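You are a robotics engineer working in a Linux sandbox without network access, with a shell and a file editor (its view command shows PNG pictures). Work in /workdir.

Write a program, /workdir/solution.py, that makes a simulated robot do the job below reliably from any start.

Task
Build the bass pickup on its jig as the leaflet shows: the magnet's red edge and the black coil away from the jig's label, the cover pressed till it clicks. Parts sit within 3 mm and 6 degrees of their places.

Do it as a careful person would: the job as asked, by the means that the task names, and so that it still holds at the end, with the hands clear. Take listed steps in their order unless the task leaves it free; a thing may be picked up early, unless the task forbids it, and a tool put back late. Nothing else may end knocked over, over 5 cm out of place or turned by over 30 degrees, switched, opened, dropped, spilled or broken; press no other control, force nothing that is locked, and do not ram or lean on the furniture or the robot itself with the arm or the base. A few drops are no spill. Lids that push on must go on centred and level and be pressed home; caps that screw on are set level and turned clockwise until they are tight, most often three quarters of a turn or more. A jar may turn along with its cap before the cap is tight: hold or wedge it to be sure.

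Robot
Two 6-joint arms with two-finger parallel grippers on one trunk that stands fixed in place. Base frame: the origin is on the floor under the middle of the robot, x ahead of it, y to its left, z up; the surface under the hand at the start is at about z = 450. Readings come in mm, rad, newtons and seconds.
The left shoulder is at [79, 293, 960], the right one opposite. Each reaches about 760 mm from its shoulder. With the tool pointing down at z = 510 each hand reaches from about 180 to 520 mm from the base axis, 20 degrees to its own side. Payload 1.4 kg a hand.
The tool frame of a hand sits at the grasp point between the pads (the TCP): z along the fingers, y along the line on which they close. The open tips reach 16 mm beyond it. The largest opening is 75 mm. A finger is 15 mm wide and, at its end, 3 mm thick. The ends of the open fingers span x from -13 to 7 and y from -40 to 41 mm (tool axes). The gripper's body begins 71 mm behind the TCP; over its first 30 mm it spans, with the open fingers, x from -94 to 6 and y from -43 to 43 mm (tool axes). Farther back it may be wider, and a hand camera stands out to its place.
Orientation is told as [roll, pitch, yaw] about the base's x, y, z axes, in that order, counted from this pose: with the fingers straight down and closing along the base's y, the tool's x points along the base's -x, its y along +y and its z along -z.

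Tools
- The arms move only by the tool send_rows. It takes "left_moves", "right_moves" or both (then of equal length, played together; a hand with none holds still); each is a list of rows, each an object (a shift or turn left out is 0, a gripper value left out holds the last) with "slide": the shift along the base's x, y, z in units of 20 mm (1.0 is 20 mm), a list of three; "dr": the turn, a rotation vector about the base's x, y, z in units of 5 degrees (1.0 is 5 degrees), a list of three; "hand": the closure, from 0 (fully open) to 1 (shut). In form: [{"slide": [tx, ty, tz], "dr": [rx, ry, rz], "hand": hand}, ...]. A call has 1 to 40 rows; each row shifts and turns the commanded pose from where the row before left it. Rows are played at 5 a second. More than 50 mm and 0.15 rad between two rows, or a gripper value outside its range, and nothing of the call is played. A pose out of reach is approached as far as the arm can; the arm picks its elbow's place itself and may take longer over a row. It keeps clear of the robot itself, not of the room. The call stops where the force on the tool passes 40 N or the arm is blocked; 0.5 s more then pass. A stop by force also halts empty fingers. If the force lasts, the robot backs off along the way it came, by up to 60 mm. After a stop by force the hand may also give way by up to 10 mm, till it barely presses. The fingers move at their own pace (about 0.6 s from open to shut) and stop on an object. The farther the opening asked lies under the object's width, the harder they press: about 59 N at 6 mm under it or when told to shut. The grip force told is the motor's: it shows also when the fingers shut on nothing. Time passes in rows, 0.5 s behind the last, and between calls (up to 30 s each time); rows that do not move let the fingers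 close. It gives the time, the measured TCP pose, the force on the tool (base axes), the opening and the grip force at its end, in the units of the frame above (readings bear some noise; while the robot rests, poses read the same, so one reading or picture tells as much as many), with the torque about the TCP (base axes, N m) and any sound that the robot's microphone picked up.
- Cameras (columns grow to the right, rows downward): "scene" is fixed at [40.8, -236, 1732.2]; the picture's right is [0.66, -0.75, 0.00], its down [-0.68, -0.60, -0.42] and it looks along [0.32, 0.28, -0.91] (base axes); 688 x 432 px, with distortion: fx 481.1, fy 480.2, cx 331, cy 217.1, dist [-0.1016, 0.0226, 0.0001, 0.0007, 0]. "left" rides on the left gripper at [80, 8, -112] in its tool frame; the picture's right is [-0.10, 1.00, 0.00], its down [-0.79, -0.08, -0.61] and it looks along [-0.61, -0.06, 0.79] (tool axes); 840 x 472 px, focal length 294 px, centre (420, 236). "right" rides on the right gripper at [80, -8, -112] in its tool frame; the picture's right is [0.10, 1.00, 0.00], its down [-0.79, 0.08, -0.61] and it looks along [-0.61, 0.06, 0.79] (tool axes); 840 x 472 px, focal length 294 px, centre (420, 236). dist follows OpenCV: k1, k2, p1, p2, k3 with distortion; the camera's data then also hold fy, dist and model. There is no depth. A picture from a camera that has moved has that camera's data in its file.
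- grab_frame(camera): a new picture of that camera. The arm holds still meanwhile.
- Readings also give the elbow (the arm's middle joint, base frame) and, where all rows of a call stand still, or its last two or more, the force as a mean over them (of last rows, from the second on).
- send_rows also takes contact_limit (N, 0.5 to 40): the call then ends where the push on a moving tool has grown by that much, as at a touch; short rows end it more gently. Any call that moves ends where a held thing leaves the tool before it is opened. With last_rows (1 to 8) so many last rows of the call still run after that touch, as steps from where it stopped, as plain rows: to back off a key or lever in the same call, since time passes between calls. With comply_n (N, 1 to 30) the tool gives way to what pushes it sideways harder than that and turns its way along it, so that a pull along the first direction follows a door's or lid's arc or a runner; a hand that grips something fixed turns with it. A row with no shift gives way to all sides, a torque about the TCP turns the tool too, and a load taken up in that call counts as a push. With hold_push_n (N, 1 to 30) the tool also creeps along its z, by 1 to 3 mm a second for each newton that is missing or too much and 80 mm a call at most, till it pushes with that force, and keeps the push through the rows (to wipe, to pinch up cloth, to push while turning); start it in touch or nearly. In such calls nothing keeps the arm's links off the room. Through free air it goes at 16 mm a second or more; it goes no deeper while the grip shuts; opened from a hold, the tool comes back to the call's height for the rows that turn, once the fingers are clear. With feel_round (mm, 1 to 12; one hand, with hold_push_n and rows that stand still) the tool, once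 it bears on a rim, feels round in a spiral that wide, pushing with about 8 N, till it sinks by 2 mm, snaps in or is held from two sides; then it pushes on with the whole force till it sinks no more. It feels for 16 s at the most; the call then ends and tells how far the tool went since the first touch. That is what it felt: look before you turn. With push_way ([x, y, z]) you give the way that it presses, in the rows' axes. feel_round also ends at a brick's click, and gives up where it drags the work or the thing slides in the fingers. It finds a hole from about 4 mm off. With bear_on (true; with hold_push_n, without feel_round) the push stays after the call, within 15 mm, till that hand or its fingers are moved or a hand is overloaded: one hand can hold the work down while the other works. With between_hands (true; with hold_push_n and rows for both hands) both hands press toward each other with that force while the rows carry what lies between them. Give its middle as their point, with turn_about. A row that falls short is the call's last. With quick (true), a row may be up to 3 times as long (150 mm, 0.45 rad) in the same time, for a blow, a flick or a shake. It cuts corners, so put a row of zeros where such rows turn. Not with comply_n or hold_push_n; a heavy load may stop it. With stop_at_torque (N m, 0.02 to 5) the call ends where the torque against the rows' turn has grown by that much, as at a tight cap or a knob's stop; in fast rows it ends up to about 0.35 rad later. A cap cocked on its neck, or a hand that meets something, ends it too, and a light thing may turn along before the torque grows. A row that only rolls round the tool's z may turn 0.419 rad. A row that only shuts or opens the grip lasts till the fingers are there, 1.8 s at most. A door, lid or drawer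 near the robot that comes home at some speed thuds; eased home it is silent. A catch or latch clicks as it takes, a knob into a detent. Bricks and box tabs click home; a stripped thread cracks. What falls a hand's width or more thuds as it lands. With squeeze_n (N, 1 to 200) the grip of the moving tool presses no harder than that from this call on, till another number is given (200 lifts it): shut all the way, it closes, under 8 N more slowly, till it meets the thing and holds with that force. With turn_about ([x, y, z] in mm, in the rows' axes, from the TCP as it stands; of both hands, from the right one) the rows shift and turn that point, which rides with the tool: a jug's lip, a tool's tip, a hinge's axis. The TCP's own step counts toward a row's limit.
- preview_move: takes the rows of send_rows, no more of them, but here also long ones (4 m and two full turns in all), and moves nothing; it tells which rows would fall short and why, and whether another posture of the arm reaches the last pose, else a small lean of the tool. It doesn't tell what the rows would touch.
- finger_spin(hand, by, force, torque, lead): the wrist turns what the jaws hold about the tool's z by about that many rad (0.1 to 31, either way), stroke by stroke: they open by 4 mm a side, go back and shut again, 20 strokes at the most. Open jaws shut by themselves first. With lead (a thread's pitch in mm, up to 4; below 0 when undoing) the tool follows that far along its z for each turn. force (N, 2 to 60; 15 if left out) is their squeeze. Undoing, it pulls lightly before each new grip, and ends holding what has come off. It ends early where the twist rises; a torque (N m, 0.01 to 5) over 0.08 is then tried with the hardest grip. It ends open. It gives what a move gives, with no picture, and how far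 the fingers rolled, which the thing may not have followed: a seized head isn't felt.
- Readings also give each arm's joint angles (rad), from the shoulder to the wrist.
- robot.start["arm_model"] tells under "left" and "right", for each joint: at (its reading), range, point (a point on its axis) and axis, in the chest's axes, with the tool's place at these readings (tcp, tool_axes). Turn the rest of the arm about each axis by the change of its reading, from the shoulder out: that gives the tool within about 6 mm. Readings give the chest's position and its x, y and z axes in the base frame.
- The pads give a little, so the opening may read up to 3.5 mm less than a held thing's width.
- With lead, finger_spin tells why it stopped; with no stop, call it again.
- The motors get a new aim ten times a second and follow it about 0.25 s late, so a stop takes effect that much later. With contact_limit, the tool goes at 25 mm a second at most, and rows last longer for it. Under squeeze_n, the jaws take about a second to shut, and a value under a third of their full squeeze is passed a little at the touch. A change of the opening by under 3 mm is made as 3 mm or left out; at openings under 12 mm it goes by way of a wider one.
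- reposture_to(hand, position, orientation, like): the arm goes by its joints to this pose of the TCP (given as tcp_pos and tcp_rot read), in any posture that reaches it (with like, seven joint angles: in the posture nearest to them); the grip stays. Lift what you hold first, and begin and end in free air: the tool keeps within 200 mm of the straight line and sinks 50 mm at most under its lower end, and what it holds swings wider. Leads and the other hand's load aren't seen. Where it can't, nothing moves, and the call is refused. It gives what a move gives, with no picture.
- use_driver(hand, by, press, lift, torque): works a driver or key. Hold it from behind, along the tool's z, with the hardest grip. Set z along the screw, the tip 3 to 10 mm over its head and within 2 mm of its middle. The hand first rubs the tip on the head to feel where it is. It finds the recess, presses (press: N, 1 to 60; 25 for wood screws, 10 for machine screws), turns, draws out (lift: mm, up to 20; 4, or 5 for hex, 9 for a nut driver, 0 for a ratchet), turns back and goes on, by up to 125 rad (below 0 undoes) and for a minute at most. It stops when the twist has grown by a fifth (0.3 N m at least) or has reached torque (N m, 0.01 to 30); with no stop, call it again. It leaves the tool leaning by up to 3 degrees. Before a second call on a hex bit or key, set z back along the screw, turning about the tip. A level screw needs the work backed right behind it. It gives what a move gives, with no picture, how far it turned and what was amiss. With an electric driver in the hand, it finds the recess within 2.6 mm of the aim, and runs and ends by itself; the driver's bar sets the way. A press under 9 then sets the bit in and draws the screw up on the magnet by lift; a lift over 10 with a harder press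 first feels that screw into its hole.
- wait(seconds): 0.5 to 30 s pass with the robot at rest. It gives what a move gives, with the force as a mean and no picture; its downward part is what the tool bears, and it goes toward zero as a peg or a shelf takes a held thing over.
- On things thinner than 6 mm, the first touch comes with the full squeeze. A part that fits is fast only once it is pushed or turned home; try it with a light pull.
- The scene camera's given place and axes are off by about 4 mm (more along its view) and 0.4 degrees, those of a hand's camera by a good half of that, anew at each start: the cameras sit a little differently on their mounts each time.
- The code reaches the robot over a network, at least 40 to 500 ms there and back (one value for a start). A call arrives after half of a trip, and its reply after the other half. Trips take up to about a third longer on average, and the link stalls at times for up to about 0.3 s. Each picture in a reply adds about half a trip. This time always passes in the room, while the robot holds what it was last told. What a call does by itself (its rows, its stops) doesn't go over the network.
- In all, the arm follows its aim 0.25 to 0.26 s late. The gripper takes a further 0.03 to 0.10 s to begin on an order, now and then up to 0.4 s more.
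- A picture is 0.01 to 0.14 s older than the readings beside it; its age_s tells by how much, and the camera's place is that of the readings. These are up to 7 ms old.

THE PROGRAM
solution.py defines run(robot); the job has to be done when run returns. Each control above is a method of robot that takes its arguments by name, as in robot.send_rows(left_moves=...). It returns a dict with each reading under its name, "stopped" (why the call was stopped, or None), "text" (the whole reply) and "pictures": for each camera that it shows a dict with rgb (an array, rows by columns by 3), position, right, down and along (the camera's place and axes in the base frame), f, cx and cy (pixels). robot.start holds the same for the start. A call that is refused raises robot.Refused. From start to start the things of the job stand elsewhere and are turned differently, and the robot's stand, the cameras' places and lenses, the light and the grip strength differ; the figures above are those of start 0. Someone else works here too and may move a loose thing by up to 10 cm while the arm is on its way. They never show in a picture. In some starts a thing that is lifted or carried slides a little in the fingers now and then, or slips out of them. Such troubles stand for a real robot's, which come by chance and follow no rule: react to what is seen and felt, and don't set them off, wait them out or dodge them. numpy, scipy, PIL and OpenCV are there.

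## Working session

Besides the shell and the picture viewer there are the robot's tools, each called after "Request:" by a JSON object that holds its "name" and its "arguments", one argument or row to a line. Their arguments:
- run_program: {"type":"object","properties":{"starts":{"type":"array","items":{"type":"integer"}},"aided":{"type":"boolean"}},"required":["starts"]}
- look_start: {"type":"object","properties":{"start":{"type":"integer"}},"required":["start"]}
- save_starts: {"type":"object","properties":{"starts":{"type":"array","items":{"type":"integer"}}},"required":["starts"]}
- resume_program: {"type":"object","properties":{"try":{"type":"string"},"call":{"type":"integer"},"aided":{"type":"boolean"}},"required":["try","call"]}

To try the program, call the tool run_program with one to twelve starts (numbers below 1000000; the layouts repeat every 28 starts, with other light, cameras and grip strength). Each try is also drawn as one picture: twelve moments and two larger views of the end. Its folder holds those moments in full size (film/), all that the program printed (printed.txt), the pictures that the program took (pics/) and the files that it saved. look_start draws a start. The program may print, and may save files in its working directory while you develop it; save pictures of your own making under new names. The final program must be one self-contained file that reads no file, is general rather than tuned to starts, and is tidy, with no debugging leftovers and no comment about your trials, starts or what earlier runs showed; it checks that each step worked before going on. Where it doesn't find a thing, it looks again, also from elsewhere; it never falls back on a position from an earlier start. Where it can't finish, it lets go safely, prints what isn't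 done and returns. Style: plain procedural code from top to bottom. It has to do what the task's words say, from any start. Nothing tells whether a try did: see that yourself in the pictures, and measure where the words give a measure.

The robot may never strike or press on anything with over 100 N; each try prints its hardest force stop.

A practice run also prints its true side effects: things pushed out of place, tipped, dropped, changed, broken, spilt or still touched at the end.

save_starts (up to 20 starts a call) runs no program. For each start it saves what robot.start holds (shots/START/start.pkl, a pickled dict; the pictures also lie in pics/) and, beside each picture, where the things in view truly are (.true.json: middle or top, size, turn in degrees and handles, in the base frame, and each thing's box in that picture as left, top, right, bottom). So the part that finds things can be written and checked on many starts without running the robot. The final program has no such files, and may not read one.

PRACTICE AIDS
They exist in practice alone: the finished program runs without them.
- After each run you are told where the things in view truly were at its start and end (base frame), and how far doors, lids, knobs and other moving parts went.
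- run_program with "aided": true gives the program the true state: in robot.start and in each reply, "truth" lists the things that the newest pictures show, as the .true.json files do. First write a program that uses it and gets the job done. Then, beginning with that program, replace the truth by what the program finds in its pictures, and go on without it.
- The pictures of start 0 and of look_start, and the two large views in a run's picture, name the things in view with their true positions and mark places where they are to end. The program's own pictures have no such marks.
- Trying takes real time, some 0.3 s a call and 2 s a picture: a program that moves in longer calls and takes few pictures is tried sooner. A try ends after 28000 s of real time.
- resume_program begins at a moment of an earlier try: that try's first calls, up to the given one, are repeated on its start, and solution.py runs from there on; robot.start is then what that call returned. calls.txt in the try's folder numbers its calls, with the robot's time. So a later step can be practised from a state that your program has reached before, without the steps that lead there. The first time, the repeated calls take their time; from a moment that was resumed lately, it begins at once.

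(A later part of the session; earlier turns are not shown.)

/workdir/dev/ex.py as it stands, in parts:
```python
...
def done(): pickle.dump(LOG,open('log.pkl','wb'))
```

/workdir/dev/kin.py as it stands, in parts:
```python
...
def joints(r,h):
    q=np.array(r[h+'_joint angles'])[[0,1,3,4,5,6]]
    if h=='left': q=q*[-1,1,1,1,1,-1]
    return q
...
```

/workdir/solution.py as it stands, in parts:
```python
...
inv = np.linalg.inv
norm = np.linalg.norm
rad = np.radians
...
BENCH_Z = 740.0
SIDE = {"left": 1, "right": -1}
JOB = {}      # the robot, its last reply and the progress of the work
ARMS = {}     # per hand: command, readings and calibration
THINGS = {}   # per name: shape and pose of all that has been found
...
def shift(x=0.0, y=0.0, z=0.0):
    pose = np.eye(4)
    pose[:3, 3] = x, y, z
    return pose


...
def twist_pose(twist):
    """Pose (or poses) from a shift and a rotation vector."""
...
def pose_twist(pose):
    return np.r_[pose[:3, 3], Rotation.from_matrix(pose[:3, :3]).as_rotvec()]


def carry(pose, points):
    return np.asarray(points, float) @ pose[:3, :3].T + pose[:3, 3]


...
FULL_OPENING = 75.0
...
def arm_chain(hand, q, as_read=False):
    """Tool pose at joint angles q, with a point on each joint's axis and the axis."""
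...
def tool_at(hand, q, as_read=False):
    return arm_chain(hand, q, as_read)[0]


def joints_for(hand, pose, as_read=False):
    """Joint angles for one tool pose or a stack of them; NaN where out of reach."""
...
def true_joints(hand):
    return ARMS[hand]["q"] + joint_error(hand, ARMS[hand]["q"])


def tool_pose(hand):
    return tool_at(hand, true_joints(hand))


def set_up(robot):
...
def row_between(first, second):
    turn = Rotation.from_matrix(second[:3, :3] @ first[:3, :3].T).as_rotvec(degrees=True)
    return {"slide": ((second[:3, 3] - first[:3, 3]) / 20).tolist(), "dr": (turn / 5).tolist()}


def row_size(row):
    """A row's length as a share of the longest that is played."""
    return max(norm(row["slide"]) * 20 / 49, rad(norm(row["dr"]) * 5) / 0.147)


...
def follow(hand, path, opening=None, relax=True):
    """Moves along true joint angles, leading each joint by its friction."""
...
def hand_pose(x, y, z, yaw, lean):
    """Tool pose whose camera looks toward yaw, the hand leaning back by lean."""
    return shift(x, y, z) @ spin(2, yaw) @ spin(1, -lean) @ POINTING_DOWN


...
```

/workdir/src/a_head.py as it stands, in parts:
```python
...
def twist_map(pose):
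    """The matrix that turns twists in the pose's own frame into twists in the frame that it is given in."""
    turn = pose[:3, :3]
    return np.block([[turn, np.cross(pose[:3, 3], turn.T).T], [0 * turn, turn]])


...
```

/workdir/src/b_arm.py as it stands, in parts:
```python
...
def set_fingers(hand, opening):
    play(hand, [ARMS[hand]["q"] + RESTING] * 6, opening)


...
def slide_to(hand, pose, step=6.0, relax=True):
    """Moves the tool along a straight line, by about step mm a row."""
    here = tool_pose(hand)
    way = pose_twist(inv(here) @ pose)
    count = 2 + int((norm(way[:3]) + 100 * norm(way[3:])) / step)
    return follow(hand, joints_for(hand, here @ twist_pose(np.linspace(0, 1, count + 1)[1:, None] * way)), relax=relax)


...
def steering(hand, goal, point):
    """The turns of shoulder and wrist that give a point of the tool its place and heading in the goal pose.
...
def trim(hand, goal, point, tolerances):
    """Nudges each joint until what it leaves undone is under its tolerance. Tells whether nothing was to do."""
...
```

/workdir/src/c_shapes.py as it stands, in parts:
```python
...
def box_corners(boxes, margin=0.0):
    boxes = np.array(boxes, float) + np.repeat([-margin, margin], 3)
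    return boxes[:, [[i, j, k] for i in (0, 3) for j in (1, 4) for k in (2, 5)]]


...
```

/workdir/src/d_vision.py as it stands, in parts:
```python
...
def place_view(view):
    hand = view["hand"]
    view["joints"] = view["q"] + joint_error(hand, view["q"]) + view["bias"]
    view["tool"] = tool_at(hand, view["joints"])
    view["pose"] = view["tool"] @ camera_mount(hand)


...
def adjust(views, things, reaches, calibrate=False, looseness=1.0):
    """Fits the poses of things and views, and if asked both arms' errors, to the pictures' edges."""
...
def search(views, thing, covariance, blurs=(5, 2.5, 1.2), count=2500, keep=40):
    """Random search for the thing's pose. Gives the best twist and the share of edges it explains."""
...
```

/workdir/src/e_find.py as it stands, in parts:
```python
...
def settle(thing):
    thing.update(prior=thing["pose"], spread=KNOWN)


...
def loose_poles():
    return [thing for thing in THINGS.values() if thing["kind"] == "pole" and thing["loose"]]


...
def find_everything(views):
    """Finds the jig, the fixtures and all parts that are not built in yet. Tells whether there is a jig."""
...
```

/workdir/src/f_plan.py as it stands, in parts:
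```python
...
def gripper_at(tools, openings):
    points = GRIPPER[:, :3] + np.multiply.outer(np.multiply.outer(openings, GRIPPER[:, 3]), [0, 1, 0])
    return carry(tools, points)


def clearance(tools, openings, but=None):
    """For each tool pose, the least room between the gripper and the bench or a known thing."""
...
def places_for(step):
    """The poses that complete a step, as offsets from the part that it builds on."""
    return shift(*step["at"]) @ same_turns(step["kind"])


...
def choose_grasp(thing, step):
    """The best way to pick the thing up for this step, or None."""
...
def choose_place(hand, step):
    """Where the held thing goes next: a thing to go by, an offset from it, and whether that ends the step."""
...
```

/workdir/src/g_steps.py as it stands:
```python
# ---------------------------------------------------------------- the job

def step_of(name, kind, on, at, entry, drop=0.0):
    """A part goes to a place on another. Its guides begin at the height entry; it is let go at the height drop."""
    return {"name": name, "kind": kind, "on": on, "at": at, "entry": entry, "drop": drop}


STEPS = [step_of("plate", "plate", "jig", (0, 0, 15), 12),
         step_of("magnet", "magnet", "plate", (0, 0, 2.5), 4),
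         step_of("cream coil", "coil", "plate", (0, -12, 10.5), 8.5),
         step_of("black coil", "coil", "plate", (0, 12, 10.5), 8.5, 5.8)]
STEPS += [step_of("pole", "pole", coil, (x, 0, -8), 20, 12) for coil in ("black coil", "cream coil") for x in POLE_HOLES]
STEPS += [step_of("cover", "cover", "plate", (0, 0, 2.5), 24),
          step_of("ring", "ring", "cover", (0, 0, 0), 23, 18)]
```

```bash
cd /workdir && mv src/g_steps.py src/h_job.py && cat > src/g_act.py <<'EOF'
# ---------------------------------------------------------------- looking and handling

SURVEY = (   # for the left hand: x, y, z, yaw and lean
    (260, 270, 880, 0, -8), (260, 80, 880, 0, -8), (380, 90, 880, 0, -3), (380, 290, 880, 0, -5),
    (500, 290, 870, 0, 0), (530, 110, 870, -10, 15), (540, 230, 860, -80, 10), (420, 130, 910, -90, 0),
    (290, 130, 880, -80, 10), (430, 150, 870, 55, 0), (430, 60, 850, -90, 10), (420, 30, 840, -80, 30),
    (420, 40, 850, -20, 20), (400, 40, 880, 40, 15))
CARRY_Z = BENCH_Z + 56       # everything on the bench is lower than this
HOVER = 4.0
IN_HAND = spread([0.5, 0.15, 1.0], [0.5, 2.0, 0.5])
SLIPPED = spread([2.5, 0.3, 2.5], [0.7, 5.0, 0.7])
PRESENT = {"pole": 0.25}     # the share of its edges that shows a thing to be there


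def lowest_point(hand, tool):
    points = gripper_at(tool, ARMS[hand]["opening"])
    if JOB["held"]:
        corners = box_corners(JOB["held"]["shape"]["boxes"]).reshape(-1, 3)
        points = np.vstack([points, carry(tool @ JOB["held"]["grip"], corners)])
    return points[:, 2].min()


def raised(hand, tool):
    """The pose above this one at which the hand and its load clear everything."""
    return shift(z=max(CARRY_Z - lowest_point(hand, tool), 0)) @ tool


def swing_to(hand, pose, opening=None):
    """Moves over everything on the bench, evenly in the joints."""
    if lowest_point(hand, tool_pose(hand)) < CARRY_Z - 6:
        slide_to(hand, raised(hand, tool_pose(hand)), 8)
    ARMS[hand]["bias"] = np.zeros(6)
    here, there = true_joints(hand), joints_for(hand, pose)
    if np.isnan(there).any():
        return False
    count = 2 + int(max(1.6 * row_size(row_between(tool_at(hand, here), pose)), abs(there - here).max() / 0.1))
    path = np.linspace(here, there, count + 1)[1:]
    higher = joints_for(hand, np.array([raised(hand, tool_at(hand, q)) for q in path]))
    return follow(hand, np.where(np.isnan(higher).any(1)[:, None], path, higher), opening)


def park(hand):
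    swing_to(hand, hand_pose(270, SIDE[hand] * 420, 970, 0, 0), FULL_OPENING)


def use(hand):
    """Clears the other hand away."""
    for other in SIDE:
        if other != hand and tool_pose(other)[2, 3] < 950:
            park(other)


def take_view(hand):
    return make_view(hand, JOB["robot"].grab_frame(camera=hand)["pictures"][hand])


def survey():
    """Tours the bench with both cameras and finds what is on it."""
    views = []
    for hand, side in SIDE.items():
        use(hand)
        for k, (x, y, z, yaw, lean) in enumerate(SURVEY):
            swing_to(hand, hand_pose(x, side * y, z, rad(side * yaw), rad(lean)), FULL_OPENING * (k % 4 == 0))
            views.append(take_view(hand))
    return find_everything(views)


def near_things(view):
    return [thing for thing in THINGS.values()
            if thing is not JOB["held"] and norm(thing["pose"][:3, 3] - view["pose"][:3, 3]) < 380]


def fit_held(view):
    """Measures how the held thing lies in the fingers."""
    held, tool, bias = JOB["held"], view["tool"], view["bias"]
    view["bias"] = np.zeros(6)
    place_view(view)
    inward = twist_map(inv(held["first grip"]))
    held.update(pose=view["tool"] @ held["grip"], prior=view["tool"] @ held["first grip"],
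                spread=inward @ IN_HAND @ inward.T)
    twist, held["score"] = search([view], held, inward @ SLIPPED @ inward.T, (2.5, 1.2), 600, 20)
    held["pose"] = held["pose"] @ twist_pose(twist)
    adjust([view], [held], (2, 1.5, 1.5), looseness=1e-3)
    held["grip"] = inv(view["tool"]) @ held["pose"]
    view["bias"] = bias
    place_view(view)
    held["pose"] = tool @ held["grip"]


def look(hand, sought=None, scope=1.0):
    """Takes a picture and corrects by it the hand's pose, the held thing's and that of a sought thing.

    Gives the share of the sought thing's edges that the picture shows.
    """
    view = take_view(hand)
    if JOB["held"]:
        fit_held(view)
    adjust([view], [thing for thing in near_things(view) if thing is not sought], (5, 3, 2, 1.5), looseness=3)
    score = 0.0
    if sought:
        twist, score = search([view], sought, sought["freedom"] * 0.1 * scope ** 2 + KNOWN, (3, 1.5), 900, 25)
        if score > PRESENT.get(sought["kind"], 0.45):
            sought["pose"] = sought["pose"] @ twist_pose(twist)
            sought["spread"] = sought["freedom"]
            adjust([view], near_things(view), (2, 1.5), looseness=3)
            settle(sought)
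    ARMS[hand]["bias"] = view["bias"]
    if JOB["held"]:
        JOB["held"]["pose"] = view["tool"] @ JOB["held"]["grip"]
    return score


def still_there(hand, thing):
    return look(hand, thing) > PRESENT.get(thing["kind"], 0.45)


def holding(hand):
    """Whether the fingers' opening still fits the held thing; if not, it counts as lost."""
    if JOB["held"] and not -4.5 < ARMS[hand]["opening"] - JOB["held"]["width"] < 2.5:
        JOB["held"] = None
    return JOB["held"] is not None


def pick(thing, plan):
    """Looks at the thing, straddles it, looks again and grips it. Tells whether it is held."""
    hand, approach = plan["hand"], plan["approach"]
    thing["pose"] = plan["pose"]
    settle(thing)
    use(hand)
    if not swing_to(hand, raised(hand, thing["pose"] @ approach), plan["opening"]):
        return False
    for height in (CARRY_Z - BENCH_Z - 22, 0):
        if not still_there(hand, thing):
            return False
        top = carry(thing["pose"], box_corners(thing["shape"]["boxes"]).reshape(-1, 3))[:, 2].max()
        height = height and top + 5 - lowest_point(hand, thing["pose"] @ approach)
        if not height:
            trim(hand, shift(z=5) @ thing["pose"] @ approach, [0, 0, FINGER_TIP], [9, 9, 9, 9, 9, 9])
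        slide_to(hand, shift(z=height) @ thing["pose"] @ approach)
    trim(hand, thing["pose"] @ approach, [0, 0, FINGER_TIP], [1, 0.9, 1, 1.2, 1.0, 1.2])
    look(hand, thing, 0.5)
    off = pose_twist(inv(tool_pose(hand)) @ thing["pose"] @ approach)
    if norm(off[:3]) > 5:
        return False
    set_fingers(hand, 0)
    grip = twist_pose(off * [1, 0, 1, 0, 1, 0]) @ inv(plan["grasp"])
    thing.update({"grip": grip, "first grip": grip, "width": plan["width"]})
    JOB["held"] = thing
    if holding(hand):
        slide_to(hand, raised(hand, tool_pose(hand)))
    return holding(hand)


def height_over(hand, base, offset):
    """How high the held thing's underside is over its place."""
    return (inv(base["pose"] @ offset) @ tool_pose(hand) @ JOB["held"]["grip"])[2, 3]


def tool_for(base, offset, height):
    return base["pose"] @ offset @ shift(z=height) @ inv(JOB["held"]["grip"])


def shoulder_turn(hand, q, point, depth):
    """The turn of the shoulder alone that lowers a point of the tool by this depth."""
    tool, points, axes = arm_chain(hand, q)
    return np.eye(6)[1] * depth / -np.cross(axes[1], carry(tool, point) - points[1])[2]


def enter(hand, base, offset, step):
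    """Lines the held thing up over its guides and lowers it onto them. Tells whether it went on."""
    held, entry = JOB["held"], step["entry"]
    q = joints_for(hand, tool_for(base, offset, entry))
    slide_to(hand, tool_at(hand, q - shoulder_turn(hand, q, held["grip"][:3, 3], HOVER)), 4)
    for _ in range(4):
        if not holding(hand):
            return False
        look(hand)
        if trim(hand, tool_for(base, offset, entry), held["grip"][:3, 3], [99, 99, 99, 0.25, 0.25, 0.25]):
            break
    depth = min(entry - step["drop"] + 1.5, 6)
    for _ in range(3):
        q = true_joints(hand)
        turn = shoulder_turn(hand, q, held["grip"][:3, 3], height_over(hand, base, offset) - entry + depth)
        follow(hand, q + np.linspace(0, 1, 6)[1:, None] * turn, relax=False)
        if height_over(hand, base, offset) < entry - 1.6:
            return True
        depth += 2
    return False


def let_go(hand):
    """Opens the fingers as far as there is room, and lifts them away."""
    held = JOB["held"]
    openings = np.minimum(held["width"] + np.array([10, 7, 5]), FULL_OPENING)
    room = clearance(np.tile(shift(z=2) @ tool_pose(hand), (3, 1, 1)), openings, held)
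    held["pose"] = tool_pose(hand) @ held["grip"]
    set_fingers(hand, openings[np.minimum(room, 1).argmax()])
    JOB["held"] = None
    slide_to(hand, raised(hand, tool_pose(hand)), 5)


def place(hand, base, offset, step):
    """Brings the held thing to its place, or without a step to a spot on the bench. Tells whether it got there."""
    held = JOB["held"]
    swing_to(hand, raised(hand, tool_for(base, offset, step["entry"] + 10 if step else 0)))
    for _ in range(5):
        if not holding(hand):
            return False
        look(hand)
        if not step or enter(hand, base, offset, step):
            break
        if holding(hand):
            slide_to(hand, tool_for(base, offset, step["entry"] + 12))
    else:
        return False
    slide_to(hand, tool_for(base, offset, (step["drop"] if step else 0) - 1.5), 3)
    if not holding(hand):
        return False
    let_go(hand)
    held["pose"] = base["pose"] @ offset
    held["freedom"] = STANDING if held["kind"] == "pole" else ON_BENCH
    settle(held)
    return True


EOF
cat >> src/h_job.py <<'EOF'
def seated(hand, thing, step):
    """Looks whether the thing lies in its place."""
    thing["freedom"] = spread([1, 1, 6], [2, 2, 1.5])
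    if not still_there(hand, thing):
        return False
    off = min((pose_twist(inv(THINGS[step["on"]]["pose"] @ offset) @ thing["pose"]) for offset in places_for(step)),
              key=lambda twist: norm(twist[3:]))
    thing["off"] = off
    return norm(off[:3]) < 2 and norm(off[3:5]) < rad(3)


def build_in(step):
    """Tries once to carry out a step. Tells whether it is done."""
    candidates = loose_poles() if step["kind"] == "pole" else [THINGS.get(step["name"])]
    for thing in filter(None, candidates):
        plan = choose_grasp(thing, step)
        if plan:
            break
    else:
        survey()
        return False
    hand = plan["hand"]
    if not pick(thing, plan):
        set_fingers(hand, plan["opening"])
        survey()
        return False
    look(hand)
    base, offset, final = choose_place(hand, step)
    if not place(hand, base, offset, step if final else None):
        raise RuntimeError("not placed")
    if final:
        thing["loose"] = False
        seated(hand, thing, step)
    return final


def run(robot):
    set_up(robot)
    for hand in SIDE:
        park(hand)
    survey()
    for step in STEPS:
        if not any(build_in(step) for _ in range(4)):
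            print("Not done:", step["name"])
            break
    for hand in SIDE:
        park(hand)
EOF
cat > dev/hooks.py <<'EOF'


# ======== dev hooks
import pickle as _pk, traceback as _tb, copy as _cp, time as _tm
np.set_printoptions(precision=2,suppress=True,linewidth=200)
_LOG=[];_OUT=[]
def _p(*a):
    _OUT.append(f"{JOB['reply']['time_s']:6.0f} "+' '.join(f'{x:.2f}' if isinstance(x,float) else str(x) for x in a))
def _d(t): return np.r_[t[:3],np.degrees(t[3:])].round(1)
def _snap(): return {n:{k:v for k,v in t.items() if k!='shape'} for n,t in THINGS.items()},_cp.deepcopy(ARMS),JOB['held'] and JOB['held']['name']
def _wrap(name,after=None,before=None):
    f=globals()[name]
    def g(*a,**k):
        b=before(*a,**k) if before else None
        r=f(*a,**k)
        if after: after(r,b,*a,**k)
        return r
    globals()[name]=g
_make=make_view
def make_view(hand,picture):
    _LOG.append(dict(hand=hand,pic=dict(picture,rgb=cv2.imencode('.png',picture['rgb'])[1]),state=_snap(),t=JOB['reply']['time_s']))
    JOB['view']=_make(hand,picture);return JOB['view']
def _look(r,b,hand,sought=None,scope=1.0):
    _LOG[-1].update(after=_snap(),sought=sought and sought['name'],scope=scope,score=r);h=JOB['held']
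    _p(f'  look#{len(_LOG)-1}','dtool',_d(pose_twist(inv(b[0])@tool_pose(hand)))[:3],*(('score',float(r),'moved',_d(pose_twist(inv(b[1])@sought['pose']))) if sought else ()),
       *(('held',float(h['score']),_d(pose_twist(h['grip']@inv(h['first grip'])))) if h else ()))
_wrap('look',_look,lambda hand,sought=None,scope=1:(tool_pose(hand),sought and sought['pose']))
def _survey(r,b):
    _LOG[-1].update(after=_snap(),survey=True,bare=JOB.get('bare'))
    _p(f'SURVEY#{len(_LOG)-1}',r,{n[:7]:round(float(t['score']),2) for n,t in THINGS.items() if 'score' in t and (t['loose'] or n=='rest')})
_wrap('survey',_survey)
def _desc(T): return f"({T[0,3]:.0f},{T[1,3]:.0f}) yaw{np.degrees(np.arctan2(-T[0,1],T[1,1])):.0f} lean{np.degrees(np.arcsin(-T[2,0])):.0f}"
_wrap('choose_grasp',lambda r,b,thing,step:_p('PLAN',thing['name'],*((r['hand'],float(r['cost']),_desc(r['pose']@r['approach']),'tip',carry(r['grasp'],[.6,0,16]).round(),'skew',np.degrees(norm(pose_twist(inv(r['grasp'])@r['approach'])[3:])).round(),'open',round(r['opening'])) if r else ('none',))))
_wrap('choose_place',lambda r,b,hand,step:_p(' to',r and (r[0]['name'],r[2],_desc(r[0]['pose']@r[1]@inv(JOB['held']['grip'])))))
_wrap('pick',lambda r,b,thing,plan:_p(' pick',r,'open',ARMS[plan['hand']]['opening'],'off',_d(pose_twist(thing['grip']@plan['grasp'])) if r else ''))
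_wrap('enter',lambda r,b,hand,base,offset,step:_p('  enter',r,*((_d(pose_twist(inv(base['pose']@offset@shift(z=step['entry']))@tool_pose(hand)@JOB['held']['grip'])),JOB['reply'][hand+'_wrist_force']) if JOB['held'] else ())))
_wrap('place',lambda r,b,*a:_p(' place',r))
_wrap('seated',lambda r,b,hand,thing,step:_p(' SEATED',thing['name'],r,_d(thing['off']) if 'off' in thing else None))
_wrap('reset_command',None,lambda hand:_p('  !!CUT',[l for l in JOB['reply']['text'].split('\n') if not l.startswith(('left_','right_','chest','time')) and 'allow' not in l]))
_NUD=[]
_wrap('nudge',lambda r,b,hand,change:_NUD.append((hand,change,b[1],ARMS[hand]['q']-b[0])),lambda hand,change:(ARMS[hand]['q'],ARMS[hand]['pulse'].copy()))
_wrap('trim',lambda r,b,hand,goal,point,tol:r or _p('   trim',len(_NUD)-b[0],b[1][[1,3,4,5]],'->',steering(hand,goal,point)[1][[1,3,4,5]]),lambda hand,goal,point,tol:(len(_NUD),steering(hand,goal,point)[1]))
def _snd(r,b,hand,*a,**k):
    for l in JOB['reply']['text'].split('\n'):
        if not l.startswith(('left','right','chest','time','stopped')) and l.strip(): _p('  >>',l)
_wrap('play',_snd)
_run=run
def run(robot):
    t0=_tm.time()
    try: _run(robot)
    except Exception: _OUT.append(_tb.format_exc())
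    _pk.dump((_LOG,_NUD),open('log.pkl','wb'));open('out.txt','w').write('\n'.join(_OUT)+'\n')
    print('real',round(_tm.time()-t0),'seated',sum('SEATED' in l and 'True' in l for l in _OUT),'surveys',sum('SURVEY' in l for l in _OUT),'misses',sum('enter False' in l for l in _OUT),_OUT[-1][-150:] if 'Traceback' in _OUT[-1] else '')
EOF
cat > build.sh <<'EOF'
cd /workdir; cat src/*.py > solution.py; [ "$1" = final ] || cat dev/hooks.py >> solution.py; python -m py_compile solution.py && wc -l solution.py
EOF
sh build.sh
```

```text
1588 solution.py
```

Request:
{"name": "run_program", "arguments": {
  "starts": [0,21]
}}

```text
start 0: the program ran to its end; ended at 1562 s after 799 calls; force stops 0; side effects: pu pole7 is still touched; picture: runs/014_start0/film.png
truly, at the start (base frame, mm): base plate middle [266.0, 125.0, 755.0], turned 70.0 degrees; bar magnet middle [562.0, -219.0, 744.0], turned 142.0 degrees; black coil middle [372.0, -180.0, 746.0], turned 70.0 degrees; cream coil middle [327.0, -34.0, 746.0], turned -12.0 degrees; pole piece middle [282.0, -116.0, 752.0], turned -86.0 degrees; pole piece middle [457.0, -139.0, 752.0], turned 16.0 degrees; pole piece middle [350.0, 69.0, 752.0], turned -130.0 degrees; pole piece middle [545.0, 206.0, 752.0], turned -77.0 degrees; pole piece middle [538.0, -133.0, 752.0], turned -82.0 degrees; pole piece middle [568.0, 157.0, 752.0], turned 148.0 degrees; pole piece middle [369.0, 14.0, 752.0], turned 178.0 degrees; pole piece middle [476.0, 3.0, 752.0], turned -59.0 degrees; mounting ring middle [557.0, -12.0, 745.0], turned 68.0 degrees; pickup cover middle [265.0, -212.0, 751.0], turned -48.0 degrees; pointer knob middle [362.0, 327.0, 749.0], turned -70.0 degrees; pointer knob middle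 [428.0, 327.0, 749.0], turned -125.0 degrees
truly, at the end (base frame, mm): base plate middle [422.0, -36.0, 765.0], turned 90.0 degrees; bar magnet middle [423.0, -35.0, 762.0], turned 90.0 degrees; black coil middle [411.0, -36.0, 772.0], turned 90.0 degrees; cream coil middle [434.0, -36.0, 772.0], turned 90.0 degrees; pole piece middle [411.0, -45.0, 771.0], turned 106.0 degrees; pole piece middle [457.0, -139.0, 752.0], turned 16.0 degrees; pole piece middle [350.0, 69.0, 752.0], turned -130.0 degrees; pole piece middle [545.0, 206.0, 752.0], turned -77.0 degrees; pole piece middle [410.0, -65.0, 771.0], turned -46.0 degrees; pole piece middle [568.0, 157.0, 752.0], turned 148.0 degrees; pole piece middle [415.0, -28.0, 799.0], turned 124.0 degrees; pole piece middle [476.0, 3.0, 752.0], turned -59.0 degrees; mounting ring middle [557.0, -12.0, 745.0], turned 68.0 degrees; pickup cover middle [265.0, -212.0, 751.0], turned -48.0 degrees; fuse cap middle [333.0, 400.0, 753.0], turned -90.0 degrees; pilot lens middle [273.0, 400.0, 750.0], turned -90.0 degrees
real 1379 seated 6 surveys 3 misses 5 n range(4)):
               ~~~~~~~~^^^^^^
  File "solution.py", line 1518, in build_in
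    raise RuntimeError("not placed")
RuntimeError: not placed

start 21: the program ran to its end; ended at 311 s after 158 calls; force stops 0; side effects: none; picture: runs/014_start21/film.png
truly, at the start (base frame, mm): base plate middle [277.0, 21.0, 749.0], turned -90.0 degrees; bar magnet middle [441.0, -160.0, 744.0], turned -109.0 degrees; black coil middle [585.0, -187.0, 746.0], turned 157.0 degrees; cream coil middle [499.0, -197.0, 746.0], turned -88.0 degrees; pole piece middle [641.0, -91.0, 752.0], turned 154.0 degrees; pole piece middle [357.0, 72.0, 749.0], turned 4.0 degrees; pole piece middle [467.0, 220.0, 752.0], turned 38.0 degrees; pole piece middle [598.0, 37.0, 752.0], turned 46.0 degrees; pole piece middle [517.0, 206.0, 752.0], turned 172.0 degrees; pole piece middle [341.0, -63.0, 752.0], turned 180.0 degrees; pole piece middle [394.0, 275.0, 752.0], turned -156.0 degrees; pole piece middle [388.0, 53.0, 752.0], turned -139.0 degrees; mounting ring middle [563.0, -58.0, 745.0], turned -89.0 degrees; pickup cover middle [346.0, -152.0, 751.0], turned -168.0 degrees; pointer knob middle [412.0, 326.0, 749.0], turned -70.0 degrees; pointer knob middle [478.0, 327.0, 749.0], turned -125.0 degrees
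truly, at the end (base frame, mm): base plate middle [473.0, -36.0, 765.0], turned -90.0 degrees; bar magnet middle [473.0, -36.0, 762.0], turned 90.0 degrees; black coil middle [585.0, -187.0, 746.0], turned 157.0 degrees; cream coil middle [533.0, -119.0, 757.0], turned -106.0 degrees; pole piece middle [641.0, -91.0, 752.0], turned 154.0 degrees; pole piece middle [357.0, 72.0, 749.0], turned 4.0 degrees; pole piece middle [467.0, 220.0, 752.0], turned 38.0 degrees; pole piece middle [598.0, 37.0, 752.0], turned 46.0 degrees; pole piece middle [517.0, 206.0, 752.0], turned 172.0 degrees; pole piece middle [341.0, -63.0, 752.0], turned 180.0 degrees; pole piece middle [394.0, 275.0, 752.0], turned -156.0 degrees; pole piece middle [388.0, 53.0, 752.0], turned -139.0 degrees; mounting ring middle [563.0, -58.0, 745.0], turned -89.0 degrees; pickup cover middle [346.0, -152.0, 751.0], turned -168.0 degrees; pilot lens middle [323.0, 400.0, 750.0], turned -90.0 degrees; fuse cap middle [383.0, 400.0, 753.0], turned -90.0 degrees
real 367 seated 2 surveys 1 misses 0 n range(4)):
               ~~~~~~~~^^^^^^
  File "solution.py", line 1518, in build_in
    raise RuntimeError("not placed")
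RuntimeError: not placed
```

```bash
cd /workdir && cut -c1-210 runs/014_start0/out.txt | head -150
```

```text
   143 SURVEY#27 True {'cover': 0.77, 'ring': 0.8, 'cream c': 0.64, 'black c': 0.77, 'magnet': 0.79, 'plate': 0.7, 'rest': 0.74, 'pole 1': 0.53, 'pole 2': 0.47, 'pole 3': 0.46, 'pole 4': 0.45, 'pole 5': 0.45, '
   143 PLAN plate left 1.44 (261,145) yaw-107 lean14 tip [10.  0.  5.] skew 0.00 open 60
   186   look#28 dtool [ 1.  -0.7 -0.3] score 0.79 moved [-0.1 -0.1 -0.1  0.6  0.  -0. ]
   190   look#29 dtool [-0.2 -0.7  0.2] score 0.82 moved [ 0.1 -0.  -0.  -0.1 -0.2  0.1]
   197    trim 4 [17.71 14.94  0.49  0.59] -> [2.5  7.88 1.14 0.59]
   201    trim 1 [0.07 1.53 0.91 0.28] -> [0.13 0.19 0.54 0.08]
   201   look#30 dtool [-0.7 -0.5  0. ] score 0.80 moved [-0.3 -0.  -0.3 -0.3  0.2 -0. ]
   208  pick True open 46.90 off [-0.   0.   0.4 -0.  -0.2  0. ]
   208   look#31 dtool [ 0.7  1.1 -0.4] held 0.69 [-0.1 -0.  -0.1 -0.1  0.  -0.3]
   208  to ('jig', True, '(420,-10) yaw-88 lean10')
   214   look#32 dtool [-0.2  0.3 -0.3] held 0.75 [-0.1 -0.   0.2  0.   0.4 -0.2]
   218   look#33 dtool [1.2 0.2 0.3] held 0.70 [-0.  -0.   0.  -0.1 -0.1 -0.2]
   228    trim 6 [6.09 2.17 2.69 0.43] -> [6.01 0.2  0.08 0.07]
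   228   look#34 dtool [-0.9 -0.7 -0.3] held 0.70 [ 0.  -0.   0.  -0.1 -0.2 -0.1]
   235    trim 4 [6.55 0.01 1.23 0.09] -> [6.89 0.18 0.2  0.03]
   235   look#35 dtool [ 0.8  0.7 -0. ] held 0.72 [ 0.  -0.  -0.1 -0.1 -0.1 -0.2]
   240    trim 3 [6.83 0.15 1.32 0.06] -> [7.07 0.2  0.07 0.06]
   240   look#36 dtool [0.5 0.3 0. ] held 0.72 [ 0.  -0.  -0.  -0.1 -0.2 -0.2]
   259    trim 12 [6.92 0.21 0.44 0.04] -> [7.29 0.42 0.48 0.03]
   264   enter True [ 2.2  0.  -8.1  1.5  1.  -0.3] [-3.5, 4.2, 0.2]
   272  place True
   272   look#37 dtool [-1.2 -1.4  0.8] score 0.84 moved [ 0.2 -0.2  0.4 -0.1  0.4  0.1]
   272  SEATED plate True [ 0.3 -0.1  0.4 -0.1  0.4  0.1]
   272 PLAN magnet right 6.42 (568,-202) yaw129 lean-5 tip [-4.  0.  2.] skew 15.00 open 30
   290   look#38 dtool [-0.3 -0.7 -0.1] score 0.87 moved [ 0.4 -0.9  0.  -0.   0.   0.1]
   294   look#39 dtool [-0.2  0.1 -0.6] score 0.82 moved [-0.3  0.6 -0.  -0.   0.   0. ]
   299    trim 3 [12.6   1.71  3.1   0.33] -> [8.93 0.95 4.46 0.2 ]
   320    trim 12 [5.98 1.91 3.6  0.11] -> [16.07 26.36  1.1   0.39]
   320   look#40 dtool [-0.6 -0.1 -0.1] score 0.69 moved [-0.6 -3.6 -0.   0.  -0.  -1.5]
   320  pick False open 29.80 off 
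   466 SURVEY#68 True {'rest': 0.74, 'cover': 0.76, 'ring': 0.78, 'cream c': 0.64, 'black c': 0.76, 'magnet': 0.76, 'pole 1': 0.52, 'pole 2': 0.51, 'pole 3': 0.49, 'pole 4': 0.45, 'pole 5': 0.43, 'pole 6': 0.42
   466 PLAN magnet right 6.14 (570,-200) yaw127 lean-5 tip [-4.  0.  2.] skew 15.00 open 30
   504   look#69 dtool [-0.5 -0.8 -0. ] score 0.87 moved [ 0.  -0.5 -0.  -0.   0.   0.1]
   509   look#70 dtool [ 1.1  0.9 -0.2] score 0.84 moved [ 0.6 -0.4 -0.  -0.   0.  -0.2]
   513    trim 2 [12.99  1.1   0.19  0.29] -> [7.66 0.24 1.63 0.39]
   521    trim 4 [3.8  2.63 0.56 0.23] -> [0.35 0.88 0.91 0.47]
   521   look#71 dtool [-1.2 -0.7 -0.4] score 0.80 moved [-0.2  0.4 -0.  -0.   0.   0.1]
   528  pick True open 12.30 off [1.  0.  0.3 0.  0.2 0. ]
   528   look#72 dtool [0.2 0.5 0.6] held 0.84 [-0.1  0.  -0.3  0.  -0.2 -0.1]
   528  to ('plate', True, '(420,-23) yaw92 lean-5')
   535   look#73 dtool [-1.5  0.5  0.2] held 0.87 [-0.2  0.  -0.5  0.   0.1 -0. ]
   540   look#74 dtool [ 1.9 -1.  -0.2] held 0.80 [-0.3  0.  -0.5 -0.  -0.1 -0. ]
   555    trim 10 [2.13 1.23 1.35 0.22] -> [2.53 0.13 0.08 0.14]
   555   look#75 dtool [-1.   0.3 -0. ] held 0.76 [-0.2  0.  -0.5 -0.  -0.1 -0. ]
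   559    trim 2 [2.76 0.41 0.94 0.05] -> [3.73 0.07 0.1  0.09]
   559   look#76 dtool [ 0.1  0.4 -0.1] held 0.76 [-0.2  0.  -0.4 -0.  -0.2 -0. ]
   566    trim 4 [3.85 0.35 0.28 0.06] -> [6.58 0.17 0.11 0.12]
   566   look#77 dtool [ 0.2 -0.3  0.2] held 0.74 [-0.2  0.  -0.4 -0.  -0.2 -0. ]
   571    trim 3 [6.26 0.   0.33 0.06] -> [10.22  0.1   0.19  0.12]
   574   enter True [-1.9  0.8 -2.6  0.6  1.1 -0. ] [-3.4, -2.2, 1.7]
   582  place True
   582   look#78 dtool [-0.6  0.6  0.2] score 0.81 moved [-0.1 -0.3  1.  -0.4  0.6  0.2]
   582  SEATED magnet True [-0.1 -0.4  1.  -0.4  0.6  0.2]
   582 PLAN cream coil right 1.37 (314,-23) yaw-10 lean0 tip [10.  0.  7.] skew 0.00 open 35
   590   look#79 dtool [ 1.6  0.4 -0. ] score 0.75 moved [ 0.  -0.   0.   0.   0.   0.1]
   594   look#80 dtool [ 0.4  0.1 -0.1] score 0.77 moved [-0.2 -0.1  0.  -0.   0.  -0.1]
   601    trim 2 [0.51 1.59 0.35 0.29] -> [0.53 0.07 0.14 0.68]
   601   look#81 dtool [-1.3 -0.7  0.1] score 0.77 moved [-0.  0.  0. -0.  0.  0.]
   608  pick True open 21.90 off [1.5 0.  0.2 0.  0.3 0. ]
   608   look#82 dtool [-0.1 -0.2  0.1] held 0.68 [ 0.  -0.  -0.1  0.1 -0.   0.1]
   608  to ('plate', True, '(433,-29) yaw92 lean0')
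   615   look#83 dtool [-0.2  0.1 -0.1] held 0.63 [ 0.1 -0.  -0.3  0.1  0.1  0.1]
   619   look#84 dtool [-0.1  0.1 -0.2] held 0.64 [ 0.1 -0.  -0.4  0.1  0.1  0.1]
   638    trim 12 [4.37 3.64 0.07 0.28] -> [22.34  0.08  0.2   0.02]
   638   look#85 dtool [0.2 0.  0.3] held 0.64 [ 0.1 -0.  -0.3  0.1  0.1  0.1]
   645    trim 4 [21.89  0.14  0.35  0.07] -> [23.77  0.05  0.01  0.04]
   645   look#86 dtool [ 0.4 -0.4 -0.1] held 0.64 [ 0.1 -0.  -0.3  0.1  0.1  0. ]
   662    trim 11 [23.75  0.07  0.63  0.05] -> [31.27  0.01  0.23  0.01]
   662   look#87 dtool [-0.8  0.3  0.1] held 0.64 [ 0.1 -0.  -0.3  0.1  0.1 -0. ]
   680    trim 12 [31.31  0.17  0.77  0.24] -> [52.52  1.27  0.31  0.09]
   683   enter True [ 2.4 -0.5 -2.5 -3.9 -3.5 -0.2] [-3.6, -3.7, 1.2]
   691  place True
   691   look#88 dtool [ 0.5 -0.1 -0.1] score 0.72 moved [ 0.5 -0.3  0.8 -0.2 -0.1  0. ]
   691  SEATED cream coil True [ 0.3  0.1  0.8 -0.3 -0.1  0.1]
   691 PLAN black coil none
   836 SURVEY#116 True {'rest': 0.74, 'cover': 0.66, 'ring': 0.79, 'black c': 0.78, 'pole 1': 0.51, 'pole 2': 0.49, 'pole 3': 0.49, 'pole 4': 0.47, 'pole 5': 0.45, 'pole 6': 0.42, 'pole 7': 0.4, 'pole 8': 0.32}
   836 PLAN black coil right 3.81 (372,-178) yaw72 lean-0 tip [-10.   0.   7.] skew 0.00 open 35
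   873   look#117 dtool [-0.1  0.7  0.4] score 0.74 moved [-0.1 -0.1 -0.  -0.  -0.  -0.1]
   877   look#118 dtool [-0.1  0.1 -0.3] score 0.77 moved [ 0.1  0.1 -0.  -0.  -0.   0.1]
   883    trim 2 [0.58 2.01 0.3  0.19] -> [0.57 0.75 0.54 0.31]
   883   look#119 dtool [ 0.5 -0.4 -0. ] score 0.79 moved [ 0.1  0.1 -0.  -0.  -0.   0. ]
   890  pick True open 22.00 off [-0.5  0.  -0.4  0.  -0.2  0. ]
   890   look#120 dtool [-0.2 -0.2  0.2] held 0.73 [ 0.  -0.   0.5  0.1 -0.4 -0.2]
   890  to ('plate', True, '(408,-33) yaw92 lean-1')
   895   look#121 dtool [-0.6  0.  -0.7] held 0.71 [ 0.1 -0.   0.3  0.1 -0.3 -0.2]
   899   look#122 dtool [-0.   0.4  0.1] held 0.69 [ 0.  -0.   0.1  0.  -0.1 -0.2]
   914    trim 10 [5.16 3.19 0.91 0.08] -> [5.42 0.2  0.23 0.03]
   914   look#123 dtool [-0.2  0.1 -0.1] held 0.71 [ 0.1 -0.   0.3  0.1 -0.2 -0.2]
   917    trim 1 [5.46 0.28 0.47 0.08] -> [5.48 0.18 0.14 0.03]
   917   look#124 dtool [-0.4 -0.1 -0. ] held 0.70 [ 0.1 -0.   0.2  0.1 -0.2 -0.2]
   928    trim 7 [5.58 0.42 0.13 0.07] -> [6.13 0.17 0.08 0.03]
   928   look#125 dtool [0.2 0.2 0.1] held 0.69 [ 0.  -0.   0.2  0.1 -0.2 -0.2]
   932   enter True [-0.   0.9 -2.2  0.7  0.3  0.1] [-2.2, -1.9, 0.8]
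   939  place True
   939   look#126 dtool [ 0.7 -0.3 -0.1] score 0.81 moved [ 0.3 -1.1  0.4  0.9 -0.1 -0.1]
   939  SEATED black coil True [ 0.3 -0.8  0.3  0.9 -0.1 -0.1]
   939 PLAN pole 1 right 0.93 (540,-119) yaw-90 lean-10 tip [ 0.  0. 15.] skew 0.00 open 22
   950   look#127 dtool [-0.4  0.2 -0.6] score 0.43 moved [-0.4  0.1 -0.  -0.  -0.  -0. ]
   953   look#128 dtool [-0.7  0.3 -0.3] score 0.35 moved [ 0.  -0.1 -0.  -0.  -0.  -0. ]
   956    trim 1 [14.9   1.77  0.67  0.15] -> [7.73 0.3  0.57 0.12]
   958   look#129 dtool [0.3 0.  0.1] score 0.44 moved [-0.2 -0.3 -0.  -0.  -0.  -0. ]
   965  pick True open 8.00 off [-0.9  0.  -0.5  0.   0.3  0. ]
   965   look#130 dtool [ 1.6 -1.   0.6] held 0.00 [-0.  0. -0.  0. -0.  0.]
   965  to ('black coil', True, '(412,-53) yaw-58 lean-10')
   970   look#131 dtool [-1.3  0.1 -0.1] held 0.00 [-0.  0. -0.  0. -0. -0.]
   973   look#132 dtool [ 1.8  0.  -0. ] held 0.00 [-0. -0.  0. -0. -0. -0.]
   981    trim 5 [6.94 2.69 0.34 0.07] -> [12.6   0.11  0.24  0.13]
   981   look#133 dtool [ 0.3 -0.3  0. ] held 0.00 [-0. -0.  0. -0. -0.  0.]
   984   enter True [-0.6 -3.4 -6.6 -2.5 -0.3  0.2] [-5.3, -3.0, 1.5]
   992  place True
   992   look#134 dtool [ 0.1 -0.   0.4] score 0.79 moved [ 0.1 -0.6  0.8  0.9  0.1 -0. ]
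   992  SEATED pole 1 True [ 0.3 -0.2  0.9  0.9  0.1 -0. ]
   992 PLAN pole 2 right 0.51 (282,-107) yaw105 lean-5 tip [ 0.  0. 14.] skew 0.00 open 22
  1002   look#135 dtool [ 0.1  0.5 -0.1] score 0.53 moved [ 0.4  0.   0.   0.   0.  -0. ]
  1006   look#136 dtool [-0.1 -0.3  0. ] score 0.53 moved [ 0.  -0.1 -0.   0.   0.  -0. ]
  1008    trim 1 [10.08  5.89  1.38  0.54] -> [1.88 5.45 1.49 0.71]
  1017    trim 4 [1.81 2.19 0.88 0.53] -> [0.55 1.11 0.07 0.05]
  1017   look#137 dtool [-0.4  0.9 -0.4] score 0.53 moved [ 0.1 -0.1 -0.  -0.   0.   0. ]
  1024  pick True open 7.80 off [ 0.4  0.  -0.1  0.   1.   0. ]
  1024   look#138 dtool [-0.3 -0.4  0.4] held 0.00 [ 0.  0. -0. -0. -0.  0.]
  1024  to ('black coil', True, '(411,-34) yaw-58 lean-4')
  1033   look#139 dtool [ 0.6 -0.  -0.5] held 0.00 [ 0. -0. -0.  0. -0. -0.]
  1037   look#140 dtool [ 0.5 -0.   0.3] held 0.00 [-0.  0. -0.  0. -0. -0.]
  1043    trim 4 [4.83 3.5  1.07 0.03] -> [5.51 0.15 0.06 0.13]
  1043   look#141 dtool [-0.5  0.3 -0.1] held 0.00 [-0.  0. -0.  0.  0. -0.]
  1062    trim 12 [5.7  0.31 0.59 0.02] -> [14.13  0.01  0.62  0.09]
  1062   look#142 dtool [-0.5  0.1  0.2] held 0.00 [-0.  0.  0.  0. -0. -0.]
  1080    trim 12 [14.02  0.17  1.14  0.15] -> [23.43  0.42  0.22  0.19]
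  1080   look#143 dtool [ 1.3 -0.2 -0.2] held 0.00 [-0. -0. -0. -0. -0.  0.]
  1096    trim 10 [23.35  0.48  1.1   0.03] -> [24.83  0.17  0.23  0.06]
  1099   enter True [-0.5 -3.1 -5.5 -4.2  0.1  0.2] [-4.6, -2.6, 0.0]
  1106  place True
  1106   look#144 dtool [-0.5 -0.3  0.2] score 0.75 moved [ 0.  -0.3  0.   0.5  0.1 -0. ]
  1106  SEATED pole 2 True [-0.1 -0.5  0.   0.5  0.   0. ]
  1106 PLAN pole 3 right 1.02 (364,25) yaw-0 lean5 tip [ 0.  0. 14.] skew 0.00 open 22
  1114   look#145 dtool [-0.2  0.1 -0.7] score 0.61 moved [ 0.2 -0.2 -0.  -0.   0.   0. ]
  1119   look#146 dtool [ 0.2 -0.1  0. ] score 0.73 moved [ 0.1  0.1 -0.  -0.   0.   0. ]
  1123    trim 2 [13.2   3.5   0.97  0.43] -> [8.88 3.49 2.78 0.56]
  1126   look#147 dtool [-0.3 -0.  -0.1] score 0.62 moved [-0.1 -0.1 -0.   0.   0.   0. ]
  1133  pick True open 8.00 off [ 0.5  0.  -0.4  0.   0.   0. ]
  1133   look#148 dtool [0.7 0.5 0.1] held 0.00 [ 0.  0.  0.  0. -0.  0.]
  1133  to ('black coil', True, '(409,-13) yaw-58 lean5')
  1138   look#149 dtool [ 0.8 -0.2 -0.2] held 0.00 [ 0.  0. -0. -0. -0. -0.]
  1142   look#150 dtool [-0.5 -0.  -0.2] held 0.00 [-0. -0. -0.  0. -0.  0.]
  1160    trim 12 [12.16  3.95  0.87  0.18] -> [22.21  0.56  0.09  0.08]
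  1160   look#151 dtool [-0.2  0.4  0. ] held 0.00 [ 0. -0.  0. -0. -0. -0.]
  1179    trim 12 [22.2   0.98  0.24  0.08] -> [37.69  1.21  0.62  0.02]
  1179   look#152 dtool [ 0.2 -0.1 -0.1] held 0.00 [ 0. -0.  0.  0. -0. -0.]
  1198    trim 12 [37.75  1.2   0.88  0.06] -> [40.89  0.15  0.16  0.09]
  1198   look#153 dtool [-0.6  0.8  0.3] held 0.00 [ 0. -0. -0. -0. -0. -0.]
```

```bash
cd /workdir && cut -c1-210 runs/014_start21/out.txt | head -70
```

```text
   125 SURVEY#27 True {'cover': 0.72, 'ring': 0.79, 'cream c': 0.65, 'black c': 0.66, 'magnet': 0.84, 'plate': 0.73, 'rest': 0.77, 'pole 1': 0.55, 'pole 2': 0.54, 'pole 3': 0.53, 'pole 4': 0.51, 'pole 5': 0.48,
   125 PLAN plate right 1.31 (270,10) yaw90 lean5 tip [-10.   0.   5.] skew 0.00 open 60
   162   look#28 dtool [0.2 0.3 0.1] score 0.79 moved [-0.   0.1 -0.   0.  -0.   0. ]
   166   look#29 dtool [-0.1 -0.   0.1] score 0.75 moved [ 0.1 -0.  -0.   0.  -0.   0. ]
   171    trim 2 [1.78 0.27 0.43 0.21] -> [0.2  0.39 0.45 0.25]
   171   look#30 dtool [0.  0.1 0.4] score 0.80 moved [ 0.  -0.1  0.   0.  -0.   0. ]
   177  pick True open 47.10 off [ 0.2  0.  -0.2  0.  -0.   0. ]
   177   look#31 dtool [-0.3  0.5 -0.3] held 0.70 [ 0.1 -0.1  0.1  0.2 -0.3 -0.2]
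   177  to ('jig', True, '(466,-47) yaw90 lean5')
   180   look#32 dtool [ 0.4 -0.  -0. ] held 0.74 [ 0.1 -0.1  0.2  0.2 -0.3 -0.2]
   184   look#33 dtool [-0.6  0.2 -0. ] held 0.73 [ 0.1 -0.1  0.1  0.2 -0.3 -0.1]
   199    trim 12 [7.25 0.29 1.58 0.18] -> [7.12 0.01 0.6  0.17]
   199   look#34 dtool [-0.6  0.5  0.1] held 0.71 [ 0.1 -0.1  0.1  0.2 -0.1 -0.2]
   202   enter True [-0.4  0.7 -2.9  0.4 -0.2  0. ] [0.1, -0.7, 0.4]
   209  place True
   209   look#35 dtool [ 0.3 -1.   0.1] score 0.77 moved [-0.4 -0.3  0.2 -0.1 -0.5 -0. ]
   209  SEATED plate True [-0.4 -0.3  0.2 -0.1 -0.5  0. ]
   209 PLAN magnet right 3.85 (436,-156) yaw71 lean-15 tip [0. 0. 3.] skew 0.00 open 25
   214   look#36 dtool [-0.8  0.   0.1] score 0.87 moved [ 0.1  0.1 -0.  -0.   0.  -0. ]
   218   look#37 dtool [-0.  -0.3 -0.3] score 0.88 moved [ 0. -0. -0. -0.  0.  0.]
   222    trim 1 [2.17 0.25 0.03 0.5 ] -> [0.31 0.34 0.1  0.38]
   222   look#38 dtool [-0.7  0.7  0.1] score 0.88 moved [-0.1  0.   0.  -0.  -0.   0. ]
   228  pick True open 12.20 off [0.8 0.  0.1 0.  0.2 0. ]
   228   look#39 dtool [ 0.3 -0.3  0.3] held 0.89 [ 0.1 -0.1  0.3  0.1  0.1 -0.1]
   228  to ('plate', True, '(467,-42) yaw-90 lean-15')
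   236   look#40 dtool [ 0.4 -0.5  0.5] held 0.81 [-0.  -0.1  0.3  0.1 -0.3 -0.2]
   240   look#41 dtool [ 0.8 -0.4 -0. ] held 0.68 [ 0.  -0.1  0.3  0.2  0.2 -0.2]
   245    trim 4 [5.98 1.18 0.45 0.33] -> [5.84 0.02 0.13 0.12]
   245   look#42 dtool [-0.2  0.2 -0.1] held 0.68 [ 0.  -0.1  0.4  0.2  0.1 -0.2]
   256    trim 8 [6.02 0.01 0.49 0.21] -> [6.57 0.01 0.22 0.  ]
   256   look#43 dtool [ 0.6 -0.4  0.2] held 0.69 [ 0.  -0.   0.2  0.   0.3 -0. ]
   258    trim 2 [6.21 0.05 1.15 0.25] -> [6.02 0.05 0.11 0.11]
   258   look#44 dtool [-0.1  0.1 -0.2] held 0.73 [ 0.  -0.   0.3  0.1  0.2 -0.1]
   269    trim 8 [6.16 0.03 0.1  0.29] -> [6.32 0.05 0.23 0.03]
   271   enter True [-0.6  0.6 -1.8  0.1 -0.8 -0. ] [-1.2, 0.8, 2.2]
   278  place True
   278   look#45 dtool [-0.2 -0.   0.2] score 0.75 moved [0.4 0.6 1.9 0.  0.2 0. ]
   278  SEATED magnet True [ 0.4  0.5  1.9 -0.   0.2 -0. ]
   278 PLAN cream coil right 1.85 (493,-209) yaw92 lean5 tip [-10.   0.   7.] skew 0.00 open 35
   288   look#46 dtool [-1.1  0.4  0.1] score 0.69 moved [-0.1  0.   0.  -0.  -0.   0. ]
   292   look#47 dtool [-0.5 -0.  -0. ] score 0.66 moved [-0.3 -0.   0.   0.  -0.   0.1]
   299    trim 4 [2.93 2.32 0.72 0.36] -> [0.63 0.98 0.26 0.54]
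   299   look#48 dtool [-0.7 -0.2  0.2] score 0.65 moved [-0.1 -0.   0.   0.  -0.  -0. ]
   305  pick True open 22.10 off [0.3 0.  0.4 0.  0.5 0. ]
   305   look#49 dtool [0.2 0.3 0.1] held 0.58 [ 0.  -0.   0.3  0.1 -0.6 -0.1]
   305  to ('plate', True, '(479,-47) yaw90 lean5')
   310   !!CUT ['stopped in row 8 (right hand): the held thing left the tool; the commanded pose is now the measured one']
   311  place False
Traceback (most recent call last):
  File "solution.py", line 1585, in run
    try: _run(robot)
         ~~~~^^^^^^^
  File "solution.py", line 1531, in run
    if not any(build_in(step) for _ in range(4)):
           ~~~^^^^^^^^^^^^^^^^^^^^^^^^^^^^^^^^^^
  File "solution.py", line 1531, in <genexpr>
    if not any(build_in(step) for _ in range(4)):
               ~~~~~~~~^^^^^^
  File "solution.py", line 1518, in build_in
    raise RuntimeError("not placed")
RuntimeError: not placed
```

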